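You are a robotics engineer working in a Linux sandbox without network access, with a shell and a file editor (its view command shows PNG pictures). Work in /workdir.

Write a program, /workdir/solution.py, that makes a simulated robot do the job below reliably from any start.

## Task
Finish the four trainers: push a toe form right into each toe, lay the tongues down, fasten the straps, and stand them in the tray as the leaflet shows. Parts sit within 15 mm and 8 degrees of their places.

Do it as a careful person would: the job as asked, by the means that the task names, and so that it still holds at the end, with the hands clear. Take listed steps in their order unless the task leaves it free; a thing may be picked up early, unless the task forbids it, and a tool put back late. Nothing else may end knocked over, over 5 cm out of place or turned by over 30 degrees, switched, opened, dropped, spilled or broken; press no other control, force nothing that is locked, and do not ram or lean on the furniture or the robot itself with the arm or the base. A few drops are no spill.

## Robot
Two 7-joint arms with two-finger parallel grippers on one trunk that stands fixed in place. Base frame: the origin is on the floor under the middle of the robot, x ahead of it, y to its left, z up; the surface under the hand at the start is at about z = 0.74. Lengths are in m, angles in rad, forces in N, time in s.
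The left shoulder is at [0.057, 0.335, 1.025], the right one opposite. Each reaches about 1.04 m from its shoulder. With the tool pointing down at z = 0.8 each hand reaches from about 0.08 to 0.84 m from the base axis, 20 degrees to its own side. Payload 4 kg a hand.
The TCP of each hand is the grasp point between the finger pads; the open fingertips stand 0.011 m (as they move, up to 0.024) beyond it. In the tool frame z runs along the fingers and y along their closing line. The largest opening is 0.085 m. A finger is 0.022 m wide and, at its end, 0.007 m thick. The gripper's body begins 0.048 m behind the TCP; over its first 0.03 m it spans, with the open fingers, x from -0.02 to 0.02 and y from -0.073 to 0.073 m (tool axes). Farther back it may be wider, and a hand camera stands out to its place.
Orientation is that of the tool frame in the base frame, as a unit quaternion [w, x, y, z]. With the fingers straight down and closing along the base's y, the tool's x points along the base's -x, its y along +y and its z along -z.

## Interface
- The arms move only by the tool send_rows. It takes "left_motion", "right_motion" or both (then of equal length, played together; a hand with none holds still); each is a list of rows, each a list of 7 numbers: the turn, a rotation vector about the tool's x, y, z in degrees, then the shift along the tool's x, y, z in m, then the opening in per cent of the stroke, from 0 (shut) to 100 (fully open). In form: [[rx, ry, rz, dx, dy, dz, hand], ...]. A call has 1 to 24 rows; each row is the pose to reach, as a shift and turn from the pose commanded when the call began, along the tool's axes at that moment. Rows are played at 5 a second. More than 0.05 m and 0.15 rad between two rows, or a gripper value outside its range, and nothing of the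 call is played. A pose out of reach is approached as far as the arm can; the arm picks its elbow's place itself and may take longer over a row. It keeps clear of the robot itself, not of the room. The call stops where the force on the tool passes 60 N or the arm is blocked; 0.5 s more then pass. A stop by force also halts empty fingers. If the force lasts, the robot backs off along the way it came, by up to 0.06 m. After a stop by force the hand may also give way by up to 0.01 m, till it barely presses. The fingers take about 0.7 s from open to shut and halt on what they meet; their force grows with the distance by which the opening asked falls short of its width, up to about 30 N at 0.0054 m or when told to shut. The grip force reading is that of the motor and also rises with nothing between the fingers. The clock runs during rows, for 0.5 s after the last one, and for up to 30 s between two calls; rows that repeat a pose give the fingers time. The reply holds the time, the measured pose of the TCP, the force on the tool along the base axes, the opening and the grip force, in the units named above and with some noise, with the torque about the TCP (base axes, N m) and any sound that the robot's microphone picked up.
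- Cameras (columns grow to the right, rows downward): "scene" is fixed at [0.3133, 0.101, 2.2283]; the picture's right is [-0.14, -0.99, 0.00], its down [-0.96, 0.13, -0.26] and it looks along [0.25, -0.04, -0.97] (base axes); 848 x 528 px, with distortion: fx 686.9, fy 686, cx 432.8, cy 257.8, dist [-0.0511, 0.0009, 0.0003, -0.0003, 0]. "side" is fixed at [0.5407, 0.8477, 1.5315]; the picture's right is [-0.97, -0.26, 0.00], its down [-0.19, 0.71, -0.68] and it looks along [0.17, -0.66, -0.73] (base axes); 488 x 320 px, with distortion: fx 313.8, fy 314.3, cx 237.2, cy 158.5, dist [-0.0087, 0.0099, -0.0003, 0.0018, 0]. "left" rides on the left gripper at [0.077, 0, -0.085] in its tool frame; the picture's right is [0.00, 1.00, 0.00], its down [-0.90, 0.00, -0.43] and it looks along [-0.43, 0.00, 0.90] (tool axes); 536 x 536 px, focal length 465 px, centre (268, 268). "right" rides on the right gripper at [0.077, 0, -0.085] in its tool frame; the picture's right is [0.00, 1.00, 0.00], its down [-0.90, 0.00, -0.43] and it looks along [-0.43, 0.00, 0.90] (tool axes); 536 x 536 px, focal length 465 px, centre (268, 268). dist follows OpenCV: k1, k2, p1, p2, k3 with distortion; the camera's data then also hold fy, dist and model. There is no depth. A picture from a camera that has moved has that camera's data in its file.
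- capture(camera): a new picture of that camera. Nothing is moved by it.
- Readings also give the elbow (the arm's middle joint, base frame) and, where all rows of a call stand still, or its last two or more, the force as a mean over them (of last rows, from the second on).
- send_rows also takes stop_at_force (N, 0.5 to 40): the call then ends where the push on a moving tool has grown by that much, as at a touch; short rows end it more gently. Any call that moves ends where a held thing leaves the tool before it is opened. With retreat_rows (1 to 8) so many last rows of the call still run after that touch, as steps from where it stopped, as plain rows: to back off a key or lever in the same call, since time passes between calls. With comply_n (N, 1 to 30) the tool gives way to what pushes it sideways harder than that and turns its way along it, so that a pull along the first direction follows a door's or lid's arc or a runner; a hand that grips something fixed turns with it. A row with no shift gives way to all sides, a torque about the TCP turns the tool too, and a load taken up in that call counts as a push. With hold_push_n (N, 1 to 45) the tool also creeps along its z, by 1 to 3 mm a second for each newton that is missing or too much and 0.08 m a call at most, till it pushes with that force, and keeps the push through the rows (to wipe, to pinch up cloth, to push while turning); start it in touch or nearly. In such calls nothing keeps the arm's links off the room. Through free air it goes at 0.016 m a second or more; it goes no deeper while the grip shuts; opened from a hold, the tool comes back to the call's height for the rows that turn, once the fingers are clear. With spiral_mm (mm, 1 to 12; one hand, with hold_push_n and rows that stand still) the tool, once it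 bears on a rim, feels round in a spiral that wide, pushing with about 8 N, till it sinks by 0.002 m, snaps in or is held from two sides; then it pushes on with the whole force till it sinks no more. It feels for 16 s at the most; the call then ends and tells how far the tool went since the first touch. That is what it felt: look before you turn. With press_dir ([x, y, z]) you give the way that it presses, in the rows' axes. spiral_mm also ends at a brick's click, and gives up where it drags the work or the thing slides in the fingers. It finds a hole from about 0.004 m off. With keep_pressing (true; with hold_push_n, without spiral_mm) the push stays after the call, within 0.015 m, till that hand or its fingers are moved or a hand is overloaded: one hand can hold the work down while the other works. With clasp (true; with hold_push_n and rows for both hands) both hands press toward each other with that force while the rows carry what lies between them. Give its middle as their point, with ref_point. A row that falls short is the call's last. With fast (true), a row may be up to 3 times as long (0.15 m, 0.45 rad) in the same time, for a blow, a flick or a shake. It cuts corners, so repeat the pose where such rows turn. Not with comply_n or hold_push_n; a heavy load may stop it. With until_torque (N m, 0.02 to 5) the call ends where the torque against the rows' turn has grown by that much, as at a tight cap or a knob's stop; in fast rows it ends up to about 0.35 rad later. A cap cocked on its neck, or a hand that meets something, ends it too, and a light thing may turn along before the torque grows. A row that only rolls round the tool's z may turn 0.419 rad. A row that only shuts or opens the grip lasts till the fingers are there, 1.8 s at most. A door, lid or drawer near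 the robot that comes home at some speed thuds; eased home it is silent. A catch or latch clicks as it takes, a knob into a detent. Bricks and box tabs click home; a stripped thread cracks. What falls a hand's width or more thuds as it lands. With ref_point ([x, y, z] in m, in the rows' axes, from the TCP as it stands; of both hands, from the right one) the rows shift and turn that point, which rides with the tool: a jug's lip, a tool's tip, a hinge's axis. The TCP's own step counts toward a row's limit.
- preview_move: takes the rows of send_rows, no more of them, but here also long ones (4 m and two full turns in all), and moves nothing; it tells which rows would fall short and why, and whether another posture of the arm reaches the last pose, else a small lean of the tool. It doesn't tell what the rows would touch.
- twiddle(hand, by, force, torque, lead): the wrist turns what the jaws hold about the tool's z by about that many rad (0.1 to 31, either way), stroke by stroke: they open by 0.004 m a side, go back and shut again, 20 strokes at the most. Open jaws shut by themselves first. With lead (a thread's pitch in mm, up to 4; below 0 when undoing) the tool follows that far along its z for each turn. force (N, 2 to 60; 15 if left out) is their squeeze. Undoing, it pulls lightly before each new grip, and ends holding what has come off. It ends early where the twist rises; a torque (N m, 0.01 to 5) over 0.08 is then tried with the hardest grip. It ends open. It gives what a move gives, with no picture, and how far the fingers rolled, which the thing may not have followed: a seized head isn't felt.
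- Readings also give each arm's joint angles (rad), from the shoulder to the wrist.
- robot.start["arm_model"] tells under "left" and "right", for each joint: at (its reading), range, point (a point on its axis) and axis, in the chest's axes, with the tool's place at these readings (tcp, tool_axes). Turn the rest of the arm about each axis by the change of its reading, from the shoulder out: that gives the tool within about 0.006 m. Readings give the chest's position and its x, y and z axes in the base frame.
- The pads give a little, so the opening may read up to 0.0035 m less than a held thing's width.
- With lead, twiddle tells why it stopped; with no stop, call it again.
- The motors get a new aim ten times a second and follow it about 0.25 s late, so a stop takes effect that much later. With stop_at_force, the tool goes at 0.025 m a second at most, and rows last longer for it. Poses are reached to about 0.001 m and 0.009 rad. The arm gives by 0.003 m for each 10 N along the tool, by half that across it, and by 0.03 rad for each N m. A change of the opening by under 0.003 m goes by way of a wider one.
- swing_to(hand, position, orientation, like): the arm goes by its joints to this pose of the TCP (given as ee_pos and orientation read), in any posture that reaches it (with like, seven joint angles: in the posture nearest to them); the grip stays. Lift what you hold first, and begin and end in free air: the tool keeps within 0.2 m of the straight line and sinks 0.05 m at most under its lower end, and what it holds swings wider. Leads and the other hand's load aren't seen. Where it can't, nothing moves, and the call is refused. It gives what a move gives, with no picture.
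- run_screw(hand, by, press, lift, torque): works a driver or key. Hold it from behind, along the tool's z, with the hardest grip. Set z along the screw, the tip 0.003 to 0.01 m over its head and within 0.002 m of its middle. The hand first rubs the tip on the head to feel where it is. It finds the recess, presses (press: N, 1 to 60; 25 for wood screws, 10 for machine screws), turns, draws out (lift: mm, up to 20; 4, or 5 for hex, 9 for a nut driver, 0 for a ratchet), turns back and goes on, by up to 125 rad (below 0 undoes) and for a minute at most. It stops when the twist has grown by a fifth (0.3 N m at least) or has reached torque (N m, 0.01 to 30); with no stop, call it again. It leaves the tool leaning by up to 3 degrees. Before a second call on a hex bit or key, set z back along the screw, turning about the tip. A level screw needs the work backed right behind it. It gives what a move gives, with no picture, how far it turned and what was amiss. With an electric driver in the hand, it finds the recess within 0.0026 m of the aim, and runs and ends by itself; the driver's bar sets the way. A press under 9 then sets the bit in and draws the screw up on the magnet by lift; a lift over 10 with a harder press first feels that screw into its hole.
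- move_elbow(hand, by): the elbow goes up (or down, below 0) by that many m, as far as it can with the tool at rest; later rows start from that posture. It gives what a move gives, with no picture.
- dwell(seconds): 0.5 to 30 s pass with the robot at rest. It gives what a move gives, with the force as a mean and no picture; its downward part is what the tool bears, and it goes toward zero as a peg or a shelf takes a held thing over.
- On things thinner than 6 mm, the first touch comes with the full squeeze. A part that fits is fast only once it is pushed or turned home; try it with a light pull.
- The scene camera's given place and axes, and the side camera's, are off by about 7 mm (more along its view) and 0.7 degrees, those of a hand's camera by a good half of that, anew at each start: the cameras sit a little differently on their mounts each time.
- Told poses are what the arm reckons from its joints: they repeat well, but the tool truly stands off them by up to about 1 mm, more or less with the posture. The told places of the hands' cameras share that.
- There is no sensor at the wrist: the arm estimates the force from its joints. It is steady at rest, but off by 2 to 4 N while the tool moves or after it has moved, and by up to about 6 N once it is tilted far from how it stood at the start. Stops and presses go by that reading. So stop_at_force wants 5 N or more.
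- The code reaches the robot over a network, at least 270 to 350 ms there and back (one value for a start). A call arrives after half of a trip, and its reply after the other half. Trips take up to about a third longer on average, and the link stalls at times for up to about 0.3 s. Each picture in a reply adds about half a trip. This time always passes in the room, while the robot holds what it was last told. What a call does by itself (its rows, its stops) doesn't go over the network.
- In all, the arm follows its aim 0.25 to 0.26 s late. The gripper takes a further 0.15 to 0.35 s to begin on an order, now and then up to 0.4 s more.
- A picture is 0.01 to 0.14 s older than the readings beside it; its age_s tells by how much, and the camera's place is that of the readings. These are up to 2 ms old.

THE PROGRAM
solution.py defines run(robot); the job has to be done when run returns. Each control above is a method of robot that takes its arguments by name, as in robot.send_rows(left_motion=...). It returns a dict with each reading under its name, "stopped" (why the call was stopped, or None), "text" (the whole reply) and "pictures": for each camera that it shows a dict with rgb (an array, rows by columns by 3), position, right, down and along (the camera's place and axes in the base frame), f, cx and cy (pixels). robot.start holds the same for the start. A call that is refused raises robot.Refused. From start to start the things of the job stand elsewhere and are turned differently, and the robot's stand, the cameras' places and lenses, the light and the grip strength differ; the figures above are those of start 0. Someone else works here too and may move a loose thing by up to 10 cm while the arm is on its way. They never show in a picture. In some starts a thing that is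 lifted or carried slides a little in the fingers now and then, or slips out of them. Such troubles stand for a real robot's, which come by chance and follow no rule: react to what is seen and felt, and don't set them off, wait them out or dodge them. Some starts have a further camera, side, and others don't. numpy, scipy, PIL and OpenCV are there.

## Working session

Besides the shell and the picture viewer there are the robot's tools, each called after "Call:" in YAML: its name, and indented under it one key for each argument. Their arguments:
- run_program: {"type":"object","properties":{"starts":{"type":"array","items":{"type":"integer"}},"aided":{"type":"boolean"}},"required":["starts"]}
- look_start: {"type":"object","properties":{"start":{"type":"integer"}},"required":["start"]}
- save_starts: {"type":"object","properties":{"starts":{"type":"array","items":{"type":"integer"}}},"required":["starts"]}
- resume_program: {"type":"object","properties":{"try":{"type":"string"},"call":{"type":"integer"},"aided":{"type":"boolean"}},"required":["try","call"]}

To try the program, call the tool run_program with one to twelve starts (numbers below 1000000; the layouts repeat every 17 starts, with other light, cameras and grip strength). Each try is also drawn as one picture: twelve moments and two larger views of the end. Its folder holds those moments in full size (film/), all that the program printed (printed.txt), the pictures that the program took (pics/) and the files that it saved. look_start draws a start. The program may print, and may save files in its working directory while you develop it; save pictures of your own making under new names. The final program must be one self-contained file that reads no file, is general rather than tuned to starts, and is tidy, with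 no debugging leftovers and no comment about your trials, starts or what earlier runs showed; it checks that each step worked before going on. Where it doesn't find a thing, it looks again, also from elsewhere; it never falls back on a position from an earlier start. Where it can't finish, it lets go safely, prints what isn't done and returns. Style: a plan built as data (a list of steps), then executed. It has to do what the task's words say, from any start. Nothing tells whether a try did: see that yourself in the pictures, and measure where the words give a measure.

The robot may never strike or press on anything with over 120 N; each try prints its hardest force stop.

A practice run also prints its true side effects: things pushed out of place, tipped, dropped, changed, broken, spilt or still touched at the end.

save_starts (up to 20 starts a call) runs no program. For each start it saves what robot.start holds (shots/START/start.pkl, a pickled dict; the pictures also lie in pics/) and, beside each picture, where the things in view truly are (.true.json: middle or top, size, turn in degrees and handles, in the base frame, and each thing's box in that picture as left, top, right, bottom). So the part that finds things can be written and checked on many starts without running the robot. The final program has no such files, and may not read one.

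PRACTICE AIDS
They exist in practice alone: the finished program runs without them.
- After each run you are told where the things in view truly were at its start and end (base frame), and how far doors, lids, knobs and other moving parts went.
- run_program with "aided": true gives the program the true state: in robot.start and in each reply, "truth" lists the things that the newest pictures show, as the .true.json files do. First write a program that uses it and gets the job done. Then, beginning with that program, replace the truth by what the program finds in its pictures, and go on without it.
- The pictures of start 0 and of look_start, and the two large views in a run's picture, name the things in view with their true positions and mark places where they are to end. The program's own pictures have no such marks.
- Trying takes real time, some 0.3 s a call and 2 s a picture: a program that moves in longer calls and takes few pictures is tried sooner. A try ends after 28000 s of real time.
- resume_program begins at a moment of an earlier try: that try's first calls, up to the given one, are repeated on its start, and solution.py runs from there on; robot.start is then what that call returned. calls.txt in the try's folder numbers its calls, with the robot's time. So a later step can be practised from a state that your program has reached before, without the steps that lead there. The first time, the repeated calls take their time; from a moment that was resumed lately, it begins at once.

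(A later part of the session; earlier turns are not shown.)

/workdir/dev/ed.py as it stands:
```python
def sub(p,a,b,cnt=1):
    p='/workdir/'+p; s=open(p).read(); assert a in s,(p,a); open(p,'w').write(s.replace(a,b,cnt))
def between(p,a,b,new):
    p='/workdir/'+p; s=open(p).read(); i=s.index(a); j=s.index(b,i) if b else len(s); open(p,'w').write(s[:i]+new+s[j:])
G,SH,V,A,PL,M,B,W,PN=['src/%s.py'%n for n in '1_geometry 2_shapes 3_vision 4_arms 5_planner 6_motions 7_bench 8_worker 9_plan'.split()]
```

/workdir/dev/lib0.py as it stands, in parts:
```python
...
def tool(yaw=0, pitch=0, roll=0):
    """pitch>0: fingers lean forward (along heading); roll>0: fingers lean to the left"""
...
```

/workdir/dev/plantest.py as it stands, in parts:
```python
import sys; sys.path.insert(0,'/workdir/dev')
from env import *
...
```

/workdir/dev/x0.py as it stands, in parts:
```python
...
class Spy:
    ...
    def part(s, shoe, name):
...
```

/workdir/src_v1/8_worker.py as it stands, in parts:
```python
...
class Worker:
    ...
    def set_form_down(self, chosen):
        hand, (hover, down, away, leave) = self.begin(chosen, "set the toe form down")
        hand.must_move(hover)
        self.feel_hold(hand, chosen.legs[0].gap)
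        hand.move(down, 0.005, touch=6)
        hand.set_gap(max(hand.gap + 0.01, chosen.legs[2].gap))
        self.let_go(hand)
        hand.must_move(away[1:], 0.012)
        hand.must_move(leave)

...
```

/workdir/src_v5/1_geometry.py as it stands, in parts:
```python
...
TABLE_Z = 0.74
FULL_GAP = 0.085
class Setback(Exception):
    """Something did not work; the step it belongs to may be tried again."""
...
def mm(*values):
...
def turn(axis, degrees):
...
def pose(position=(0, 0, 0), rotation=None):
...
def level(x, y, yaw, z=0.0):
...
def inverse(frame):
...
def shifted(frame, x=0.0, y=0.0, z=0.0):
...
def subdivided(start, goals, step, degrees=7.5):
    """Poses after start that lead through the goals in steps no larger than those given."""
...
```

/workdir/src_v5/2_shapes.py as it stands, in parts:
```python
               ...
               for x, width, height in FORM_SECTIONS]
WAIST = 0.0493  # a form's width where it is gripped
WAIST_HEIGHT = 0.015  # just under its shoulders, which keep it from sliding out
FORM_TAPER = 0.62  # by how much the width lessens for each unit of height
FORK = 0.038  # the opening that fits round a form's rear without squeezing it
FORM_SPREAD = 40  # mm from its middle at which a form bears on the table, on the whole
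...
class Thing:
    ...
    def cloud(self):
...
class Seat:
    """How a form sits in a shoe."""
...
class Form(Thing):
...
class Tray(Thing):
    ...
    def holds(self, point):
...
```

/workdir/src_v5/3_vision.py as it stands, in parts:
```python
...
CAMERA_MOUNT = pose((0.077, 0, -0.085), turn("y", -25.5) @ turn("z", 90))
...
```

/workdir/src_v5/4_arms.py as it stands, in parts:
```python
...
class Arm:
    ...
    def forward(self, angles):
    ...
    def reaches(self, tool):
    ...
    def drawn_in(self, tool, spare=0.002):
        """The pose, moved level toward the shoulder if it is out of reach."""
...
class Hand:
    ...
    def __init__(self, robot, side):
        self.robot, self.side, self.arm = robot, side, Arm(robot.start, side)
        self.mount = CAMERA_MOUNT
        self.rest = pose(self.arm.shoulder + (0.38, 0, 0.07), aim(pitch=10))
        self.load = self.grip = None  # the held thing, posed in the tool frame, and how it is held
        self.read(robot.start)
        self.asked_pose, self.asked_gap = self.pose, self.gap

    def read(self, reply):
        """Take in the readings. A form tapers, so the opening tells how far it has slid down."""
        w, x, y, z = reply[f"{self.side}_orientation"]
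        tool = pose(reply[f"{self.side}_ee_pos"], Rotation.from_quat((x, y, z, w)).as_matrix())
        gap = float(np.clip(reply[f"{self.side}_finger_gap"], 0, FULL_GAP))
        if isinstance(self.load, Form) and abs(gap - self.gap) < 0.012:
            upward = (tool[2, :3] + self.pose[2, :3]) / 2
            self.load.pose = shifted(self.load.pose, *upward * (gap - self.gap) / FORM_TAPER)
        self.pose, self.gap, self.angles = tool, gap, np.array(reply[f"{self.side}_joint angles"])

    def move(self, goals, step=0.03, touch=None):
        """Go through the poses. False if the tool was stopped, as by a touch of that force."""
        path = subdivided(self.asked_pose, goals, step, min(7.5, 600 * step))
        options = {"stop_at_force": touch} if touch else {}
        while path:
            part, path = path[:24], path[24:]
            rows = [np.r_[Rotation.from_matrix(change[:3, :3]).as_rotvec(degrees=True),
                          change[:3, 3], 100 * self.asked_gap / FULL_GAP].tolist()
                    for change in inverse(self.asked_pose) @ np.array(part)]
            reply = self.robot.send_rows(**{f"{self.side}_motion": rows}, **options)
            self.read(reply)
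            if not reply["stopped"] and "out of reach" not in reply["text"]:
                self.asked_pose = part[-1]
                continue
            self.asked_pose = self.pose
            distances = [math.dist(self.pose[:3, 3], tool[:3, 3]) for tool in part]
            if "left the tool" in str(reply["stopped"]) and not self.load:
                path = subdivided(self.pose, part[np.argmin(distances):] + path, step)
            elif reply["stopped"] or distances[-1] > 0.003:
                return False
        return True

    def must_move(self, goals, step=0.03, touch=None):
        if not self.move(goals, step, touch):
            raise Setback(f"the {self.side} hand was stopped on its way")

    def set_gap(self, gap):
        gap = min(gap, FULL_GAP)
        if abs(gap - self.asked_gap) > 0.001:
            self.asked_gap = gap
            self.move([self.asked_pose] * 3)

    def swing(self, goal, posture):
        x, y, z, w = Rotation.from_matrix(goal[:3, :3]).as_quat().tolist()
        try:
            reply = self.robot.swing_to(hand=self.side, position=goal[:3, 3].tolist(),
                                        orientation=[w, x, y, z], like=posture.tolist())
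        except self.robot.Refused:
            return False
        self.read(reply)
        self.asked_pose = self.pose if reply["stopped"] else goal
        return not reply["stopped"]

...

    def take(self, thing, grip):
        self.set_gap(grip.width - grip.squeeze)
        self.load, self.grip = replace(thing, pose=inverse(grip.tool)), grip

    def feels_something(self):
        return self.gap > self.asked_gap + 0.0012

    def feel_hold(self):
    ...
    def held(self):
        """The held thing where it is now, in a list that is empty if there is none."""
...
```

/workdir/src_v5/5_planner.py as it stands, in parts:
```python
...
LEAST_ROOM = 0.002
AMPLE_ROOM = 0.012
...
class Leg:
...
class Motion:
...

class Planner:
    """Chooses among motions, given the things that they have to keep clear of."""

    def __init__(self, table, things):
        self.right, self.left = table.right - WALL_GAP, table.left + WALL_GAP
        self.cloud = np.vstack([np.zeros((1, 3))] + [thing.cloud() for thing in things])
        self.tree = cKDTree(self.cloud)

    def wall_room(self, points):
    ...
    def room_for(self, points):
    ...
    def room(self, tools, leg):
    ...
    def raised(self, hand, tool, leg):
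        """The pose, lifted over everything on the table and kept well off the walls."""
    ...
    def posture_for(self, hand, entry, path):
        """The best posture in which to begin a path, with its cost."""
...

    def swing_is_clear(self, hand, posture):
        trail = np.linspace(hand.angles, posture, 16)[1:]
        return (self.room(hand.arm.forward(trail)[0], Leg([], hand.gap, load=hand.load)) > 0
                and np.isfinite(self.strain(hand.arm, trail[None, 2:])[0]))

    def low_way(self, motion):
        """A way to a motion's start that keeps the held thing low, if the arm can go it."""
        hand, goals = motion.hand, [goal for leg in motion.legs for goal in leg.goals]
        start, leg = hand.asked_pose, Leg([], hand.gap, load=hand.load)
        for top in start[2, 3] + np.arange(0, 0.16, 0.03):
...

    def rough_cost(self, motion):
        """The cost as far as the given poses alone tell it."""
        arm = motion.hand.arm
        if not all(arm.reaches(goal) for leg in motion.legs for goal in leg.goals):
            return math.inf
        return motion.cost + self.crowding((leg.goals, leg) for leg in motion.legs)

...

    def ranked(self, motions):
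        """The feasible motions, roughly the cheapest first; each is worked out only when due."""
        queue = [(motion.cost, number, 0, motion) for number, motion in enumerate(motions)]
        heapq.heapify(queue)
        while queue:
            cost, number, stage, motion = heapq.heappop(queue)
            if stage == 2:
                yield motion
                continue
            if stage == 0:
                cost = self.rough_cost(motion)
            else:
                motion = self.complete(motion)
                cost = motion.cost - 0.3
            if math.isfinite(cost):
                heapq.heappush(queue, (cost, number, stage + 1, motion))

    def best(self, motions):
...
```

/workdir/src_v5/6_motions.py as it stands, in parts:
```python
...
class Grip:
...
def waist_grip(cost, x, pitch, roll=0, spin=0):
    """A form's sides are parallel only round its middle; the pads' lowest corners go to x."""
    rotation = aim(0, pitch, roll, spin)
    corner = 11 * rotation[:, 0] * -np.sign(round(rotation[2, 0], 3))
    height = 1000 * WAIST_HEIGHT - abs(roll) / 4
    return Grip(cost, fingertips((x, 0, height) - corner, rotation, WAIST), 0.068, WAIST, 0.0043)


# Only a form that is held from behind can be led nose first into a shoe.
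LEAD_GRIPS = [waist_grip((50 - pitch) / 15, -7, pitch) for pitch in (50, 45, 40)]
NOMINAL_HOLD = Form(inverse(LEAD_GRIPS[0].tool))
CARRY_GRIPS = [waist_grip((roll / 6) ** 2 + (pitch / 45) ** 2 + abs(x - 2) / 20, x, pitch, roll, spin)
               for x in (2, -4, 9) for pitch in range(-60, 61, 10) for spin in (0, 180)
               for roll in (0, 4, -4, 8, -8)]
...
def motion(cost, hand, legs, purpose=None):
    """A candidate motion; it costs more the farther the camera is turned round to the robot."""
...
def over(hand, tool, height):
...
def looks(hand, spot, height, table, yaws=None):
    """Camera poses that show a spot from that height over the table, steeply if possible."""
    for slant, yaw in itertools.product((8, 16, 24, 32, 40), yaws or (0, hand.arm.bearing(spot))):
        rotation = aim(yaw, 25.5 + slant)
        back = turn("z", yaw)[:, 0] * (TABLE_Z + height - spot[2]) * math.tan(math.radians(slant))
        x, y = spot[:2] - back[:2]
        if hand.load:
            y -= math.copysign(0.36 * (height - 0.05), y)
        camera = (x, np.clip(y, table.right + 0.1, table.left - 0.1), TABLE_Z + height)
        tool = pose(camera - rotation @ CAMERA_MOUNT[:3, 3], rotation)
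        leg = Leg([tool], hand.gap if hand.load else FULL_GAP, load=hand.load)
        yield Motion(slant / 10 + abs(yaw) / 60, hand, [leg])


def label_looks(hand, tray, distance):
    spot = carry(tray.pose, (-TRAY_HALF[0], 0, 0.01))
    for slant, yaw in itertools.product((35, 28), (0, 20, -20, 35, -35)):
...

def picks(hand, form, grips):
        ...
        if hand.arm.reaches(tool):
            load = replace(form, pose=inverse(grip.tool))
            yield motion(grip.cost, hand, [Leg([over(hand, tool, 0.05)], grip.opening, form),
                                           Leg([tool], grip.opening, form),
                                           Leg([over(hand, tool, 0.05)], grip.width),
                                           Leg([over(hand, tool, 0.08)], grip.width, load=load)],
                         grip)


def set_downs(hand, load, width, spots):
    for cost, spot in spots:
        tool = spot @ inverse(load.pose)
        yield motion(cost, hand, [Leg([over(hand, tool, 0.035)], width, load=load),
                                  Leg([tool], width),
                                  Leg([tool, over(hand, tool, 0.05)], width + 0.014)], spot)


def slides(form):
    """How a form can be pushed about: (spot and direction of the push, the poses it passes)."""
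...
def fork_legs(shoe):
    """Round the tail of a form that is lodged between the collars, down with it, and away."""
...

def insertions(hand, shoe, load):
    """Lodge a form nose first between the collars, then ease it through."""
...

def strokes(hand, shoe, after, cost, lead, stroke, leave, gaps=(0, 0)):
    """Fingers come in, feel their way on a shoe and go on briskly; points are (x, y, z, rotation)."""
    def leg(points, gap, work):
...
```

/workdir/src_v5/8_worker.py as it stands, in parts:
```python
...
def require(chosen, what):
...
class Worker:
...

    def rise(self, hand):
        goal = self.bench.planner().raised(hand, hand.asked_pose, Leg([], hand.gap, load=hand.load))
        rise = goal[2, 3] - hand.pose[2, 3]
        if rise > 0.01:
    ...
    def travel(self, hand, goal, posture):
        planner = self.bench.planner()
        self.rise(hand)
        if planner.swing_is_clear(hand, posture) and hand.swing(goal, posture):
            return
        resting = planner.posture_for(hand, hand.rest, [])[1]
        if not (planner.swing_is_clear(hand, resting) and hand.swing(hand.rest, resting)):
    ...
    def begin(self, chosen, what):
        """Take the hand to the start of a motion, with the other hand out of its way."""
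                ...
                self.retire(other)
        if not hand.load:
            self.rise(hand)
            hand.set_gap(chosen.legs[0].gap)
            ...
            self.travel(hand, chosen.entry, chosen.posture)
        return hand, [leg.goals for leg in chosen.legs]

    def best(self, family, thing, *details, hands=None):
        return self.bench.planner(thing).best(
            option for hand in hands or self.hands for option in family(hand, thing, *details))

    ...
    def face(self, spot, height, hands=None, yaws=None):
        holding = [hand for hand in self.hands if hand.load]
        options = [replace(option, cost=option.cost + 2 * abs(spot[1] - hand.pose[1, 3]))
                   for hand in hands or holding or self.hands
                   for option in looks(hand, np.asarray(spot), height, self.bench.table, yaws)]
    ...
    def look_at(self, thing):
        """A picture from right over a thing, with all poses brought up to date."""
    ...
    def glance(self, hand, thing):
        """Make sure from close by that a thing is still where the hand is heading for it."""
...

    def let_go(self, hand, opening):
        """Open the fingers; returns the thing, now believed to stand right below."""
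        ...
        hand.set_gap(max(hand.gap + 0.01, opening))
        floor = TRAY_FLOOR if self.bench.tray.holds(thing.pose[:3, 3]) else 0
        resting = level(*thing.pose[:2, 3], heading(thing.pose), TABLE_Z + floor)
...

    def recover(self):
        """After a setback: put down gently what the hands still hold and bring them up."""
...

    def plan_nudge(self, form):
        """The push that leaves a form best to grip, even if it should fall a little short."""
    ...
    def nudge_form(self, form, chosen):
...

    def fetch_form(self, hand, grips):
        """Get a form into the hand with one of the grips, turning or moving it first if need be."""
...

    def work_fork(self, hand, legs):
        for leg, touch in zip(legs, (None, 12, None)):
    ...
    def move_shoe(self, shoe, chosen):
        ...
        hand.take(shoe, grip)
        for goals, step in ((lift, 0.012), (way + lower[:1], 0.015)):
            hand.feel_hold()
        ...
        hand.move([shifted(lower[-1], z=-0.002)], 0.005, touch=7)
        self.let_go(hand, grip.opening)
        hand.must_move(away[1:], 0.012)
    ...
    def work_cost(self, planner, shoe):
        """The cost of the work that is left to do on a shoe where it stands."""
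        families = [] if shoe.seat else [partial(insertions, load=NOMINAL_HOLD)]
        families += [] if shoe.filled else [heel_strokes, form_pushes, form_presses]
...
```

View /workdir/v/lay.png

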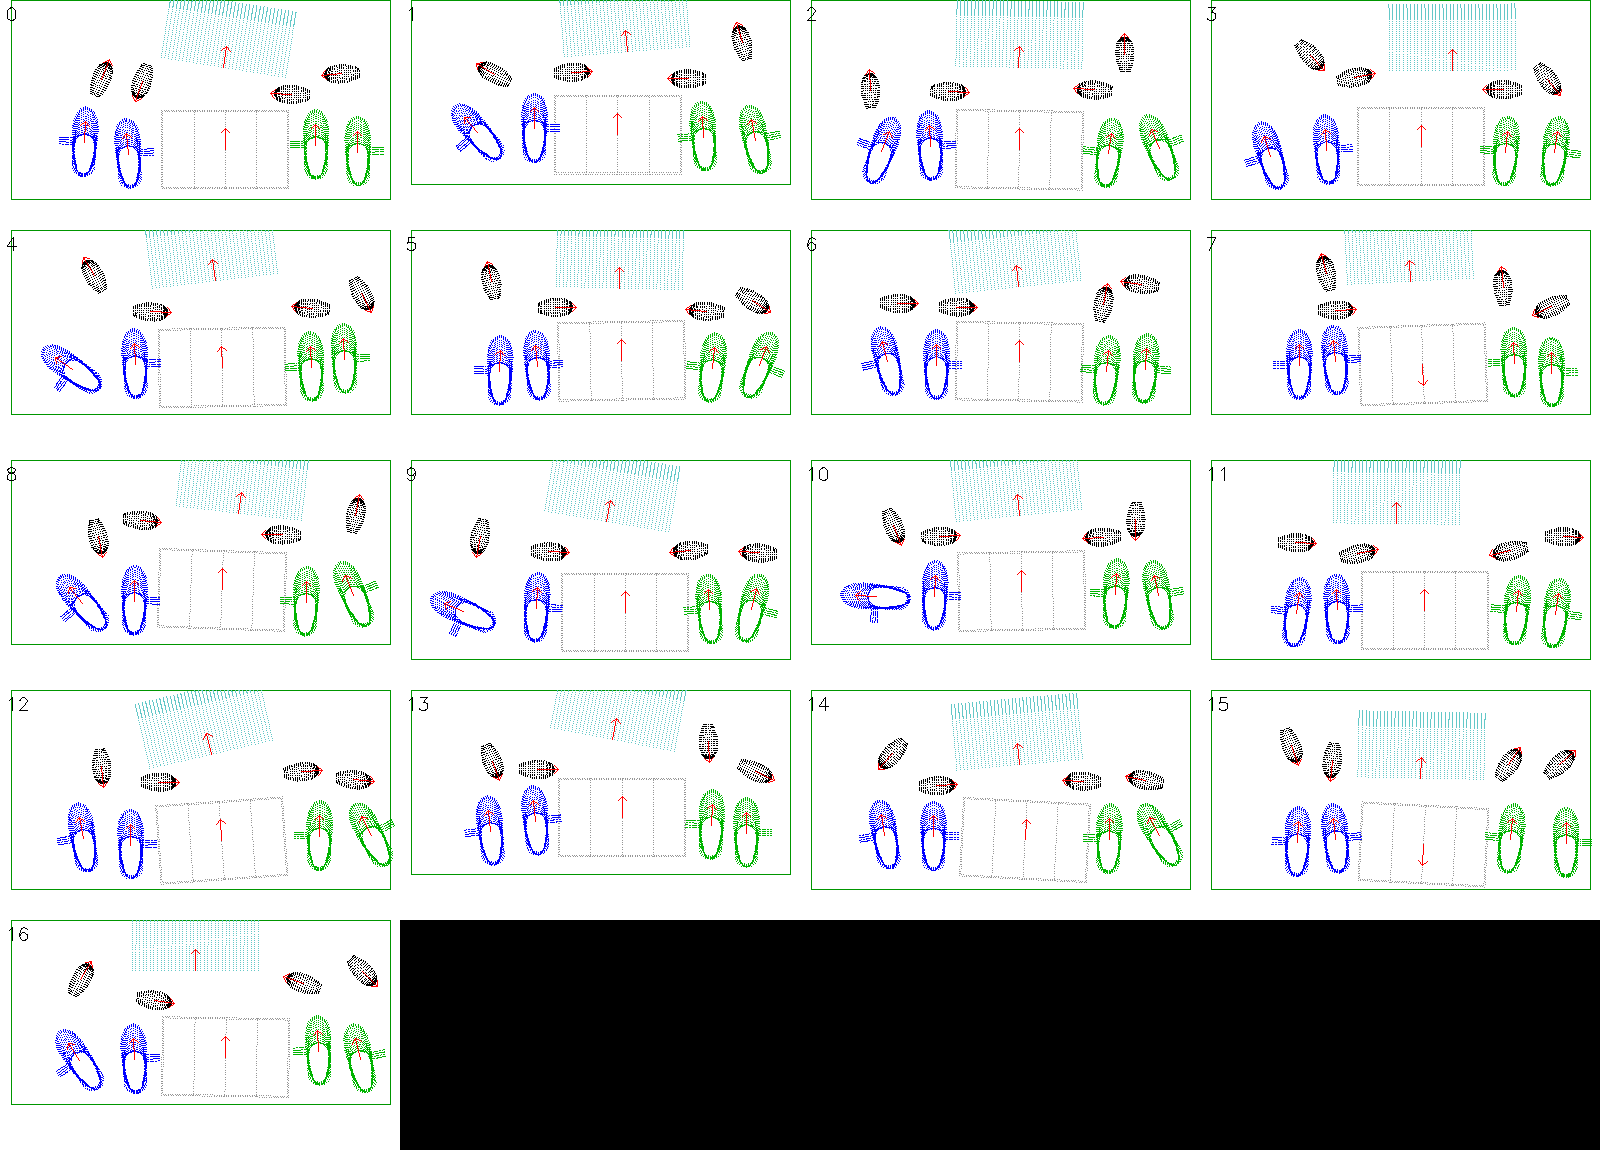

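```bash
cd /workdir && cat > /tmp/e.py <<'E'
import sys; sys.path.insert(0,'/workdir/dev')
from ed import *
# ---- A: grips
sub(SH,'''WAIST = 0.0493  # a form's width where it is gripped
WAIST_HEIGHT = 0.015  # just under its shoulders, which keep it from sliding out
FORM_TAPER = 0.62  # by how much the width lessens for each unit of height
''','''WAIST = 0.048  # the opening at which a form is held
WAIST_HEIGHT = 0.016  # just under its shoulders, which keep it from sliding out
''')
between(A,'''        self.load = self.grip = None''','''    def move(self''','''        self.load = self.grip = None  # the held thing, posed in the tool frame, and how it is held
        self.trail = []  # the poses passed since the fingers last took hold
        self.read(robot.start)
        self.asked_pose, self.asked_gap = self.pose, self.gap

    def read(self, reply):
        w, x, y, z = reply[f"{self.side}_orientation"]
        self.pose = pose(reply[f"{self.side}_ee_pos"], Rotation.from_quat((x, y, z, w)).as_matrix())
        self.gap = float(np.clip(reply[f"{self.side}_finger_gap"], 0, FULL_GAP))
        self.angles = np.array(reply[f"{self.side}_joint angles"])

''')
between(A,'''            if not reply["stopped"] and "out of reach"''','''    def must_move''','''            if not reply["stopped"] and "out of reach" not in reply["text"]:
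                self.asked_pose = part[-1]
                self.trail += part
                continue
            distances = [math.dist(self.pose[:3, 3], tool[:3, 3]) for tool in part]
            self.asked_pose = self.pose
            self.trail += part[:np.argmin(distances)]
            if "left the tool" in str(reply["stopped"]) and not self.load:
                path = subdivided(self.pose, part[np.argmin(distances):] + path, step)
            elif reply["stopped"] or distances[-1] > 0.003:
                return False
        return True

''')
between(A,'''    def set_gap''','''    def swing''','''    def set_gap(self, gap, halt=0.0):
        """Ask for an opening and wait for the fingers to get there, or to the width of a halt."""
        gap = min(gap, FULL_GAP)
        if abs(gap - self.asked_gap) > 0.001:
            self.asked_gap = gap
            self.move([self.asked_pose] * 2)
            if abs(self.gap - max(gap, halt)) > 0.004:
                self.move([self.asked_pose] * 3)

''')
between(A,'''    def take(self''','''    def feels_something''','''    def take(self, thing, grip):
        self.set_gap(grip.width - grip.squeeze, grip.width)
        self.load, self.grip = replace(thing, pose=inverse(grip.tool)), grip
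        self.trail = [self.asked_pose]

''')
sub(M,"rotation, WAIST), 0.068, WAIST, 0.0043)","rotation, WAIST), 0.064, WAIST, 0.003)")
sub(M,'''LEAD_GRIPS = [waist_grip((50 - pitch) / 15, -7, pitch) for pitch in (50, 45, 40)]
NOMINAL_HOLD = Form(inverse(LEAD_GRIPS[0].tool))
CARRY_GRIPS = [waist_grip((roll / 6) ** 2 + (pitch / 45) ** 2 + abs(x - 2) / 20, x, pitch, roll, spin)
               for x in (2, -4, 9) for pitch''','''LEAD_GRIPS = [waist_grip((50 - pitch) / 30, 5, pitch) for pitch in (50, 45, 40)]
CARRY_GRIPS = [waist_grip((roll / 6) ** 2 + (pitch / 45) ** 2 + abs(x - 4) / 10, x, pitch, roll, spin)
               for x in (4, -2, 10) for pitch''')
E
python3 /tmp/e.py; grep -n "feels_something" -A3 src/4_arms.py; python3 dev/slips.py 030 2>&1 | tail -30; cat dev/nudges.py; python3 dev/nudges.py 028
```

```text
174:    def feels_something(self):
175-        return self.gap > self.asked_gap + 0.0012
176-
177-    def feel_hold(self):
178:        if not self.feels_something() or abs(self.gap - self.grip.width) > 0.005 + self.grip.width / 10:
179-            raise Setback(f"the {self.side} hand has no proper hold")
180-
181-    def held(self):
import sys,re,glob
for d in sorted(glob.glob(f'/workdir/runs/{sys.argv[1]}_start*')):
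    L=[l.rstrip() for l in open(d+'/printed.txt') if l.strip(' .\n')]
    saw=lambda l:re.match(r'  #(\d+) saw form \(([-.\d]+),([-.\d]+),([-\d]+)\)',l)
    for i,l in enumerate(L):
        if ' nudge_form ' in l:
            a=[saw(k) for k in L[:i] if saw(k)][-1]; b=([saw(k) for k in L[i:] if saw(k)]+[a])[0]
            print(d.split('start')[1],l.split()[0],a.groups()[1:],'->',b.groups()[1:],re.sub(r' +',' ',l.split('[',1)[1])[:-8].replace("'",''))
102 #372 ('0.903', '-0.321', '94') -> ('0.845', '-0.296', '49') right cost 19.9 at [ 0.946 -0.347 0.82 ] yaw 1 tilt 32
120 #88 ('0.908', '0.248', '-88') -> ('0.873', '0.252', '-73') left cost 25.0 at [0.947 0.302 0.82 ] yaw -6 tilt 32
120 #100 ('0.873', '0.252', '-73') -> ('0.883', '0.223', '-73') left cost 35.0 at [0.844 0.328 0.834] yaw -5 tilt 14
120 #112 ('0.883', '0.223', '-73') -> ('0.922', '0.247', '-67') left cost 23.1 at [0.847 0.177 0.82 ] yaw -7 tilt 32
120 #125 ('0.922', '0.247', '-67') -> ('0.886', '0.206', '-42') left cost 20.8 at [0.93 0.287 0.834] yaw 20 tilt 32
120 #248 ('0.887', '-0.141', '89') -> ('0.889', '-0.113', '87') right cost 36.0 at [ 0.878 -0.222 0.82 ] yaw 13 tilt 20
120 #260 ('0.889', '-0.113', '87') -> ('0.870', '-0.108', '71') right cost 33.3 at [ 0.926 -0.149 0.82 ] yaw 15 tilt 32
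121 #99 ('0.846', '0.325', '-91') -> ('0.891', '0.355', '-89') left cost 21.4 at [0.876 0.369 0.834] yaw 25 tilt 20
121 #113 ('0.891', '0.355', '-89') -> ('0.836', '0.317', '-39') left cost 19.4 at [0.915 0.385 0.835] yaw 2 tilt 26
121 #192 ('0.849', '-0.162', '87') -> ('0.967', '-0.263', '2') right cost 18.8 at [ 0.878 -0.216 0.82 ] yaw 12 tilt 20
123 #107 ('0.876', '0.320', '-93') -> ('0.898', '0.306', '-123') left cost 28.3 at [0.837 0.373 0.835] yaw -26 tilt 26
123 #203 ('0.890', '-0.221', '87') -> ('0.866', '-0.208', '53') right cost 25.8 at [ 0.914 -0.273 0.835] yaw 7 tilt 26
123 #279 ('0.937', '-0.388', '-151') -> ('0.903', '-0.310', '-154') right cost 21.4 at [ 0.951 -0.429 0.82 ] yaw -29 tilt 38
124 #175 ('0.892', '0.303', '-89') -> ('0.913', '0.290', '-118') left cost 30.9 at [0.845 0.351 0.821] yaw -2 tilt 26
124 #187 ('0.913', '0.290', '-118') -> ('0.900', '0.324', '-138') left cost 22.7 at [0.921 0.232 0.82 ] yaw -3 tilt 32
124 #277 ('0.877', '-0.201', '86') -> ('0.849', '-0.192', '58') right cost 21.4 at [ 0.908 -0.256 0.821] yaw 9 tilt 26
124 #351 ('0.913', '-0.355', '-123') -> ('0.894', '-0.286', '-154') right cost 20.1 at [ 0.928 -0.4 0.82 ] yaw -27 tilt 32
125 #42 ('0.892', '0.296', '-91') -> ('0.904', '0.493', '-92') left cost 34.2 at [0.932 0.347 0.82 ] yaw -2 tilt 32
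125 #54 ('0.904', '0.493', '-92') -> ('0.859', '0.529', '-117') left cost 22.0 at [0.937 0.447 0.82 ] yaw 11 tilt 32
125 #147 ('0.873', '0.301', '-85') -> ('0.898', '0.292', '-116') left cost 30.7 at [0.83 0.346 0.834] yaw -2 tilt 20
125 #159 ('0.898', '0.292', '-116') -> ('0.890', '0.264', '-118') left cost 34.6 at [0.923 0.369 0.82 ] yaw -3 tilt 32
125 #171 ('0.890', '0.264', '-118') -> ('0.874', '0.267', '-97') left cost 37.7 at [0.934 0.29 0.834] yaw -5 tilt 32
125 #183 ('0.874', '0.267', '-97') -> ('0.902', '-0.192', '-11') left cost 35.1 at [0.839 0.323 0.835] yaw -29 tilt 26
125 #396 ('0.968', '-0.318', '81') -> ('0.880', '-0.287', '76') right cost 22.4 at [ 0.989 -0.354 0.833] yaw 1 tilt 45
125 #411 ('0.880', '-0.287', '76') -> ('0.839', '-0.241', '27') right cost 18.8 at [ 0.902 -0.321 0.835] yaw -22 tilt 26
125 #512 ('0.887', '0.260', '-115') -> ('0.874', '0.265', '-95') left cost 37.7 at [0.931 0.294 0.834] yaw -30 tilt 38
125 #524 ('0.874', '0.265', '-95') -> ('0.899', '0.348', '-105') left cost 37.3 at [0.859 0.194 0.82 ] yaw -5 tilt 20
125 #536 ('0.899', '0.348', '-105') -> ('0.920', '0.327', '-137') left cost 24.2 at [0.873 0.405 0.834] yaw -24 tilt 32
126 #78 ('0.881', '0.368', '-89') -> ('0.933', '0.351', '-113') left cost 24.5 at [0.84 0.419 0.834] yaw -22 tilt 32
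126 #90 ('0.933', '0.351', '-113') -> ('0.902', '0.384', '-126') left cost 22.8 at [0.945 0.295 0.82 ] yaw 1 tilt 32
126 #229 ('0.896', '-0.354', '112') -> ('0.873', '-0.411', '161') right cost 19.1 at [ 0.917 -0.31 0.821] yaw -2 tilt 26
127 #134 ('0.949', '0.351', '-95') -> ('0.885', '0.408', '-117') left cost 22.2 at [0.975 0.304 0.82 ] yaw 1 tilt 38
127 #272 ('0.899', '-0.123', '88') -> ('0.885', '-0.118', '70') right cost 34.0 at [ 0.925 -0.176 0.834] yaw 14 tilt 32
127 #284 ('0.885', '-0.118', '70') -> ('0.873', '-0.161', '74') right cost 30.7 at [ 0.9 -0.046 0.82 ] yaw 14 tilt 32
127 #296 ('0.873', '-0.161', '74') -> ('0.861', '-0.246', '82') right cost 30.3 at [ 0.883 -0.089 0.821] yaw 12 tilt 26
127 #308 ('0.861', '-0.246', '82') -> ('0.900', '-0.220', '139') right cost 23.7 at [ 0.813 -0.289 0.835] yaw 6 tilt 26
```

```bash
cd /workdir && cat dev/x1_030.py; grep -v '^ *\.*$' runs/030_start121/printed.txt | cut -c1-220 | head -50
```

```text
def experiment(spy):
    W = truth_worker(spy); B = W.bench; hand = W.hands[0]; W.glance = lambda *a: None
    home = B.tray.bay(1) @ level(0, 0, 0 if abs(heading(B.tray.pose)) < 90 else 180)
    def true():
        t = spy.form_near(home[:3, 3]); return level(*t['centre'][:2], t['yaw'] + 90, 0.745), t
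    for k in range(6):
        spy.capture(camera='scene'); refresh(W, spy)
        inside = [f for f in B.forms if B.tray.holds(f.pose[:3, 3])]
        if inside and W.best(picks, inside[0], LEAD_GRIPS, hands=[hand]): break
        try: any(W.stage_form(f, hand) for f in inside or sorted(B.forms, key=lambda f: abs(math.sin(math.radians(heading(f.pose))))))
        except Setback as e: print('setback', e); W.recover()
        for h in W.hands: W.retire(h)
    else: print('no form'); return
    W.begin(W.best(picks, inside[0], LEAD_GRIPS, hands=[hand]), ''); spy.capture(camera='left')
    def inhand(tool):
        _, t = true(); P = hand.pose @ inverse(tool)
        return np.r_[1000 * carry(inverse(P), t['centre']) - (0, 0, 20), t['tilt'] / 2, hand.gap * 2000]
    def trial(x, pitch, z, squeeze, budget):
        F, t = true()
        if t['tilt'] > 15: raise RuntimeError('upset')
        tool = shifted(waist_grip(0, x, pitch).tool, z=(z - 15) / 1000); T = F @ tool; H = home @ tool
        hand.set_gap(0.068); hand.move([shifted(T, z=0.04)]); hand.move([shifted(T, z=0.001), T, T], 0.008)
        hand.set_gap(squeeze / 1000); out = ' [g%.1f f%.0f' % (hand.gap * 1000, spy.rep['left_gripper_force']); hand.load = 1; t0 = spy.rep['t']
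        hand.move([shifted(T, z=0.045)], 0.012); last = inhand(tool); lost = 0
        while spy.rep['t'] - t0 < min(budget, 40):
            if true()[1]['foot_top_z'][0] < 0.755: out += ' LOST@%.0f' % (spy.rep['t'] - t0); lost = 1; break
            hand.move([shifted(H, x=0.04, z=0.045), shifted(H, z=0.06), shifted(H, x=-0.04, z=0.045), shifted(H, z=0.045)] * 2, 0.03)
            now = inhand(tool)
            if 1.5 < np.abs(now - last).max() < 25: out += ' slide%s' % np.round(now - last).astype(int).tolist(); last = now
        else: hand.move([shifted(H, z=-last[2] / 1000 + 0.001)], 0.008)
        hand.load = None; spent = spy.rep['t'] - t0
        hand.set_gap(0.07); hand.move([shifted(hand.asked_pose, z=0.03)])
        return spent, lost, out + ']'
    def series(grip, budget):
        total = losses = 0; text = ''
        while total < budget:
            spent, lost, out = trial(*grip, budget - total); total += spent; losses += lost; text += out
        print('GRIP', grip, '%.0f s' % total, losses, 'lost', text); return losses
    if series((-7, 50, 15, 45), 100):
        for grip in ((0, 50, 17.5, 45), (0, 50, 17, 43), (0, 40, 16, 45), (2, 0, 16, 45), (2, 20, 16, 45), (0, 60, 16, 45), (0, 50, 15, 47.5), (8, 50, 16, 45)):
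            series(grip, 110)
   #33 STOP stopped in row 13 (left hand): the held thing left the tool; the comma
   #43 STOP stopped in row 16 (left hand): the held thing left the tool; the comma
GRIP (-7, 50, 15, 45) 105 s 2 lost  [g49.2 f13 LOST@38] [g49.2 f14 LOST@14] [g49.5 f18] [g49.5 f14]
   #79 STOP stopped in row 16 (left hand): the held thing left the tool; the comma
GRIP (0, 50, 17.5, 45) 113 s 1 lost  [g47.9 f6 LOST@10] [g47.5 f6] [g47.2 f6] [g47.2 f7]
   #137 STOP stopped in row 16 (left hand): the held thing left the tool; the comma
   #149 STOP stopped in row 12 (left hand): the held thing left the tool; the comma
   #158 STOP stopped in row 4 (left hand): the held thing left the tool; the comman
GRIP (0, 50, 17, 43) 113 s 3 lost  [g47.5 f17 slide[3, 0, -2, 0, -2] LOST@23] [g47.9 f17 LOST@21] [g47.5 f18 slide[4, 0, -2, 1, -2] LOST@7] [g47.5 f18] [g47.5 f17]
GRIP (0, 40, 16, 45) 114 s 0 lost  [g47.9 f10] [g47.9 f8] [g47.9 f9]
   #279 STOP stopped in row 4 (left hand): the held thing left the tool; the comman
GRIP (2, 0, 16, 45) 113 s 1 lost  [g48.5 f10 slide[0, -1, -1, 0, -2]] [g47.9 f11 slide[0, 0, -2, 3, -1]] [g47.9 f11 LOST@2] [g47.9 f10]
   #304 STOP stopped in row 13 (left hand): the held thing left the tool; the comma
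GRIP (2, 20, 16, 45) 116 s 1 lost  [g47.9 f6 LOST@26] [g47.5 f6] [g47.5 f7]
   #350 STOP stopped in row 16 (left hand): the held thing left the tool; the comma
   #385 STOP stopped in row 7 (left hand): the held thing left the tool; the comman
   #394 STOP stopped in row 4 (left hand): the held thing left the tool; the comman
GRIP (0, 60, 16, 45) 114 s 2 lost  [g47.9 f8 LOST@14] [g48.5 f11] [g48.5 f10] [g48.8 f11 LOST@3] [g48.5 f10]
GRIP (0, 50, 15, 47.5) 114 s 0 lost  [g48.8 f4] [g48.5 f3] [g48.5 f3]
GRIP (8, 50, 16, 45) 114 s 0 lost  [g47.5 f7] [g47.5 f9 slide[1, 0, -1, 2, -1]] [g47.9 f8 slide[1, 0, -1, 2, -1]]
```

```bash
cd /workdir && cat > /tmp/e.py <<'E'
import sys; sys.path.insert(0,'/workdir/dev')
from ed import *
sub(A,"self.asked_gap + 0.0012","self.asked_gap + 0.0008")
# ---- planner
between(PL,'''    def swing_is_clear''','''    def rough_cost''','''    def swing_is_clear(self, hand, posture):
        """Whether the joints can turn evenly to a posture, even if the tool sags on the way."""
        trail = np.linspace(hand.angles, posture, 32)[1:]
        tools = hand.arm.forward(trail)[0]
        tools[:, 2, 3] -= 0.025
        return (self.room(tools, Leg([], hand.gap)) > LEAST_ROOM
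                and np.isfinite(self.strain(hand.arm, trail[None, 5:])[0]))

''')
between(PL,'''    def ranked''','''    def ranked''','''    def linked(self, pick, then):
        """Two complete motions as one, in one posture and joined by the lowest way that is clear."""
        hand, start, goal = pick.hand, pick.legs[-2].goals[-1], then.legs[0].goals[0]
        for top in max(start[2, 3], goal[2, 3]) + np.arange(0, 0.2, 0.015):
            up, across = (shifted(tool, z=top - tool[2, 3]) for tool in (start, goal))
            way = [hand.arm.drawn_in(tool) for tool in [up, *subdivided(up, [across], 0.038, 7.4)]]
            sagging = [shifted(tool, z=-0.006) for tool in subdivided(way[0], way, 0.02)]
            if self.room(sagging, then.legs[0]) >= AMPLE_ROOM:
                legs = [*pick.legs[:-1], replace(then.legs[0], goals=way), *then.legs]
                path = subdivided(pick.entry, [goal for leg in legs for goal in leg.goals], 0.04)
                strain, posture = self.posture_for(hand, pick.entry, path)
                cost = pick.cost + then.cost + strain + len(way) / 12 + 8 * (top - start[2, 3])
                return Motion(cost, hand, legs, (pick.purpose, then.purpose), pick.entry, posture)
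        return None

''')
sub(PL,'''class Planner:''','''def cheapest(motions):
    return min((motion for motion in motions if motion and math.isfinite(motion.cost)),
               key=lambda motion: motion.cost, default=None)


class Planner:''')
# ---- motions
between(M,'''        if hand.load:
            y -=''','''def label_looks''','''        camera = (x, np.clip(y, table.right + 0.1, table.left - 0.1), TABLE_Z + height)
        tool = pose(camera - rotation @ CAMERA_MOUNT[:3, 3], rotation)
        yield Motion(slant / 10 + abs(yaw) / 60, hand, [Leg([tool], FULL_GAP)])


''')
between(M,'''            load = replace(form, pose=inverse(grip.tool))
            yield motion(grip.cost, hand, [Leg([over(hand, tool, 0.05)]''','''def slides''','''            yield motion(grip.cost, hand, [Leg([over(hand, tool, 0.05)], grip.opening, form),
                                           Leg([tool], grip.opening, form),
                                           Leg([over(hand, tool, 0.025)], grip.width)], grip)


def set_downs(hand, grip, spot):
    tool, load = spot @ grip.tool, Form(inverse(grip.tool))
    if hand.arm.reaches(tool):
        yield motion(0, hand, [Leg([over(hand, tool, 0.025)], grip.width, load=load),
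                               Leg([over(hand, tool, 0.012), tool], grip.width),
                               Leg([tool, over(hand, tool, 0.05)], grip.opening)], spot)


''')
between(M,'''def insertions''','''def strokes''','''def insertions(hand, shoe, grip=LEAD_GRIPS[0]):
    """Lodge a form nose first between the collars, then ease it through."""
    def rim_at(*points):
        return [shoe.pose @ pose(mm(x, 0, z), turn("y", dip)) @ pose(mm(7, 0, -2.5)) @ grip.tool
                for x, z, dip in points]

    yield motion(0, hand, [Leg(rim_at((-50, 170, 58)), WAIST, shoe, Form(inverse(grip.tool))),
                           Leg(rim_at((-48, 128, 58)), WAIST, shoe),
                           Leg(rim_at((-30, 95, 58), (-30.5, 92.5, 52), (-34, 92.5, 46)), WAIST, shoe),
                           *fork_legs(shoe)], grip)


''')
# ---- worker
between(W,'''    def rise(self''','''        rise = goal''','''    def rise(self, hand):
        goal = self.bench.planner().raised(hand, hand.asked_pose, Leg([], hand.gap))
''')
between(W,'''        if not hand.load:
            self.rise(hand)''','''        return hand, [leg''','''        self.rise(hand)
        hand.set_gap(chosen.legs[0].gap)
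        self.travel(hand, chosen.entry, chosen.posture)
''')
sub(W,'''        holding = [hand for hand in self.hands if hand.load]
''','')
sub(W,"hands or holding or self.hands","hands or self.hands")
between(W,'''    def recover(self''','''    def plan_nudge''','''    def put_back(self, hand):
        """Take the held thing back the way it came and stand it where it was."""
        start, *way = hand.trail
        hand.move([tool for tool in way[::-1] if math.dist(tool[:3, 3], start[:3, 3]) > 0.02])
        hand.move([start], 0.005, touch=6)

    def recover(self):
        """After a setback: put down gently what the hands still hold and bring them up."""
        for hand in self.hands:
            if hand.load:
                hand.move([hand.asked_pose] * 3)
                if hand.feels_something():
                    self.put_back(hand)
                self.bench.missing.add(self.let_go(hand))
            with suppress(Setback):
                self.rise(hand)

    # Toe forms

    def carry_form(self, form, chosen):
        """Pick a form up and take it to where it is wanted; returns the legs that are left."""
        hand, (hover, down, lift, way, arrive, *_) = self.begin(chosen, "pick up a toe form")
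        hand.must_move(hover)
        self.glance(hand, form)
        if not hand.move(down, 0.005, touch=8) and hand.pose[2, 3] > down[-1][2, 3] + 0.004:
            raise Setback("the fingers came down on something")
        hand.take(form, chosen.purpose[0])
        self.bench.forms.remove(form)
        hand.feel_hold()
        hand.must_move(subdivided(hand.asked_pose, lift, 0.013) + way + arrive, 0.04)
        hand.feel_hold()
        return chosen.legs[5:]

    def move_form(self, form, chosen):
        hand, (lower, away, leave) = chosen.hand, self.carry_form(form, chosen)
        hand.must_move(lower.goals[:1])
        hand.move(lower.goals[1:], 0.005, touch=6)
        self.let_go(hand)
        hand.must_move(away.goals[1:], 0.012)
        hand.must_move(leave.goals)

    def insert_form(self, form, shoe, chosen):
        hand, shoe.seat = chosen.hand, Seat()
        near, lodge, *fork, _ = self.carry_form(form, chosen)
        self.glance(hand, shoe)
        hand.must_move(near.goals, 0.015)
        if not hand.move(lodge.goals, 0.005, touch=8) and hand.pose[2, 3] > lodge.goals[0][2, 3] + 0.008:
            raise Setback(f"the form did not go into the {shoe}")
        hand.load = None
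        self.work_fork(hand, fork)

    def plan_delivery(self, planner, form, ways_in):
        """The motion that takes a form from where it lies to one of the ways into a shoe."""
        return cheapest(planner.linked(pick, way_in) for way_in in ways_in
                        if (pick := planner.best(picks(way_in.hand, form, [way_in.purpose]))))

    def tray_spots(self, planner, ways_in):
        """Free places in the tray for a form, with the cost of going on from there, cheap first."""
        spots = []
        for bay, x, yaw in itertools.product(range(4), (-0.055, 0, 0.055), range(0, 360, 15)):
            form = Form(self.bench.tray.bay(bay) @ level(x, 0, yaw))
            if planner.room_for(form.cloud()) > 0.006:
                onward = self.plan_delivery(planner, form, ways_in[:1])
                stretch = math.dist(ways_in[0].hand.arm.shoulder, form.pose[:3, 3])
                spots.append((onward.cost - 8 * form.pose[0, 3] if onward else 14 * stretch, form.pose))
        return sorted(spots, key=lambda spot: spot[0])

    def plan_staging(self, planner, form, ways_in):
        """The motion that sets a form down in the tray, turned for a grip from behind."""
        def with_spots(pick):
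            for onward, spot in spots:
                down = planner.best(set_downs(pick.hand, pick.purpose, spot))
                if down and (both := cheapest([planner.linked(pick, down)])):
                    yield replace(both, cost=both.cost + pick.purpose.cost + onward)

        grips = list(itertools.islice(planner.ranked(
            option for hand in self.hands for option in picks(hand, form, CARRY_GRIPS)), 12))
        spots = self.tray_spots(planner, ways_in) if grips else []
        return cheapest(both for pick in grips for both in itertools.islice(with_spots(pick), 4))

''')
between(W,'''    def fetch_form''','''    def work_fork''','''    def handiest_form(self, ways_in):
        hand = ways_in[0].hand

        def effort(form):
            planner = self.bench.planner(form)
            if self.plan_delivery(planner, form, ways_in):
                return self.tries[form] - 6
            if self.bench.tray.holds(form.pose[:3, 3]):
                return self.tries[form] - 4
            pick = planner.best(picks(hand, form, CARRY_GRIPS))
            other_side = abs(form.pose[1, 3] - hand.arm.shoulder[1]) > 0.35
            return self.tries[form] / 3 + (pick.cost / 4 if pick else 2) + 5 * other_side

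        if not self.bench.forms:
            self.bench.forms.append(Form(self.bench.tray.pose))
            self.bench.missing.update(self.bench.forms)
        return min(self.bench.forms, key=effort)

    def put_form_in(self, shoe):
        """Lead a form into the shoe; first push or turn it till it can be gripped from behind."""
        def plan_ways_in():
            ways = [self.best(insertions, shoe, grip) for grip in LEAD_GRIPS]
            return require(list(filter(None, ways)), f"reach into the {shoe}")

        for _ in range(10):
            form = self.handiest_form(plan_ways_in())
            self.tries[form] += 1
            self.look_at(form)
            planner, ways_in = self.bench.planner(form), plan_ways_in()
            if delivery := self.plan_delivery(planner, form, ways_in):
                return self.insert_form(form, shoe, delivery)
            if staging := self.plan_staging(planner, form, ways_in):
                self.move_form(form, staging)
            else:
                self.nudge_form(form, self.plan_nudge(planner, form))
        raise Setback("got no toe form into the hand")

''')
between(W,'''    def let_go''','''        floor = TRAY''','''    def let_go(self, hand):
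        """Open the fingers; returns the thing, now believed to stand right below."""
        (thing,), hand.load = hand.held(), None
        hand.set_gap(max(hand.gap + 0.01, hand.grip.opening))
''')
sub(W,"self.let_go(hand, grip.opening)","self.let_go(hand)")
sub(W,"[partial(insertions, load=NOMINAL_HOLD)]","[insertions]")
sub(W,"(way + lower[:1], 0.015)","(way + lower[:1], 0.03)")
E
python3 /tmp/e.py
```

```text
(no output)
```

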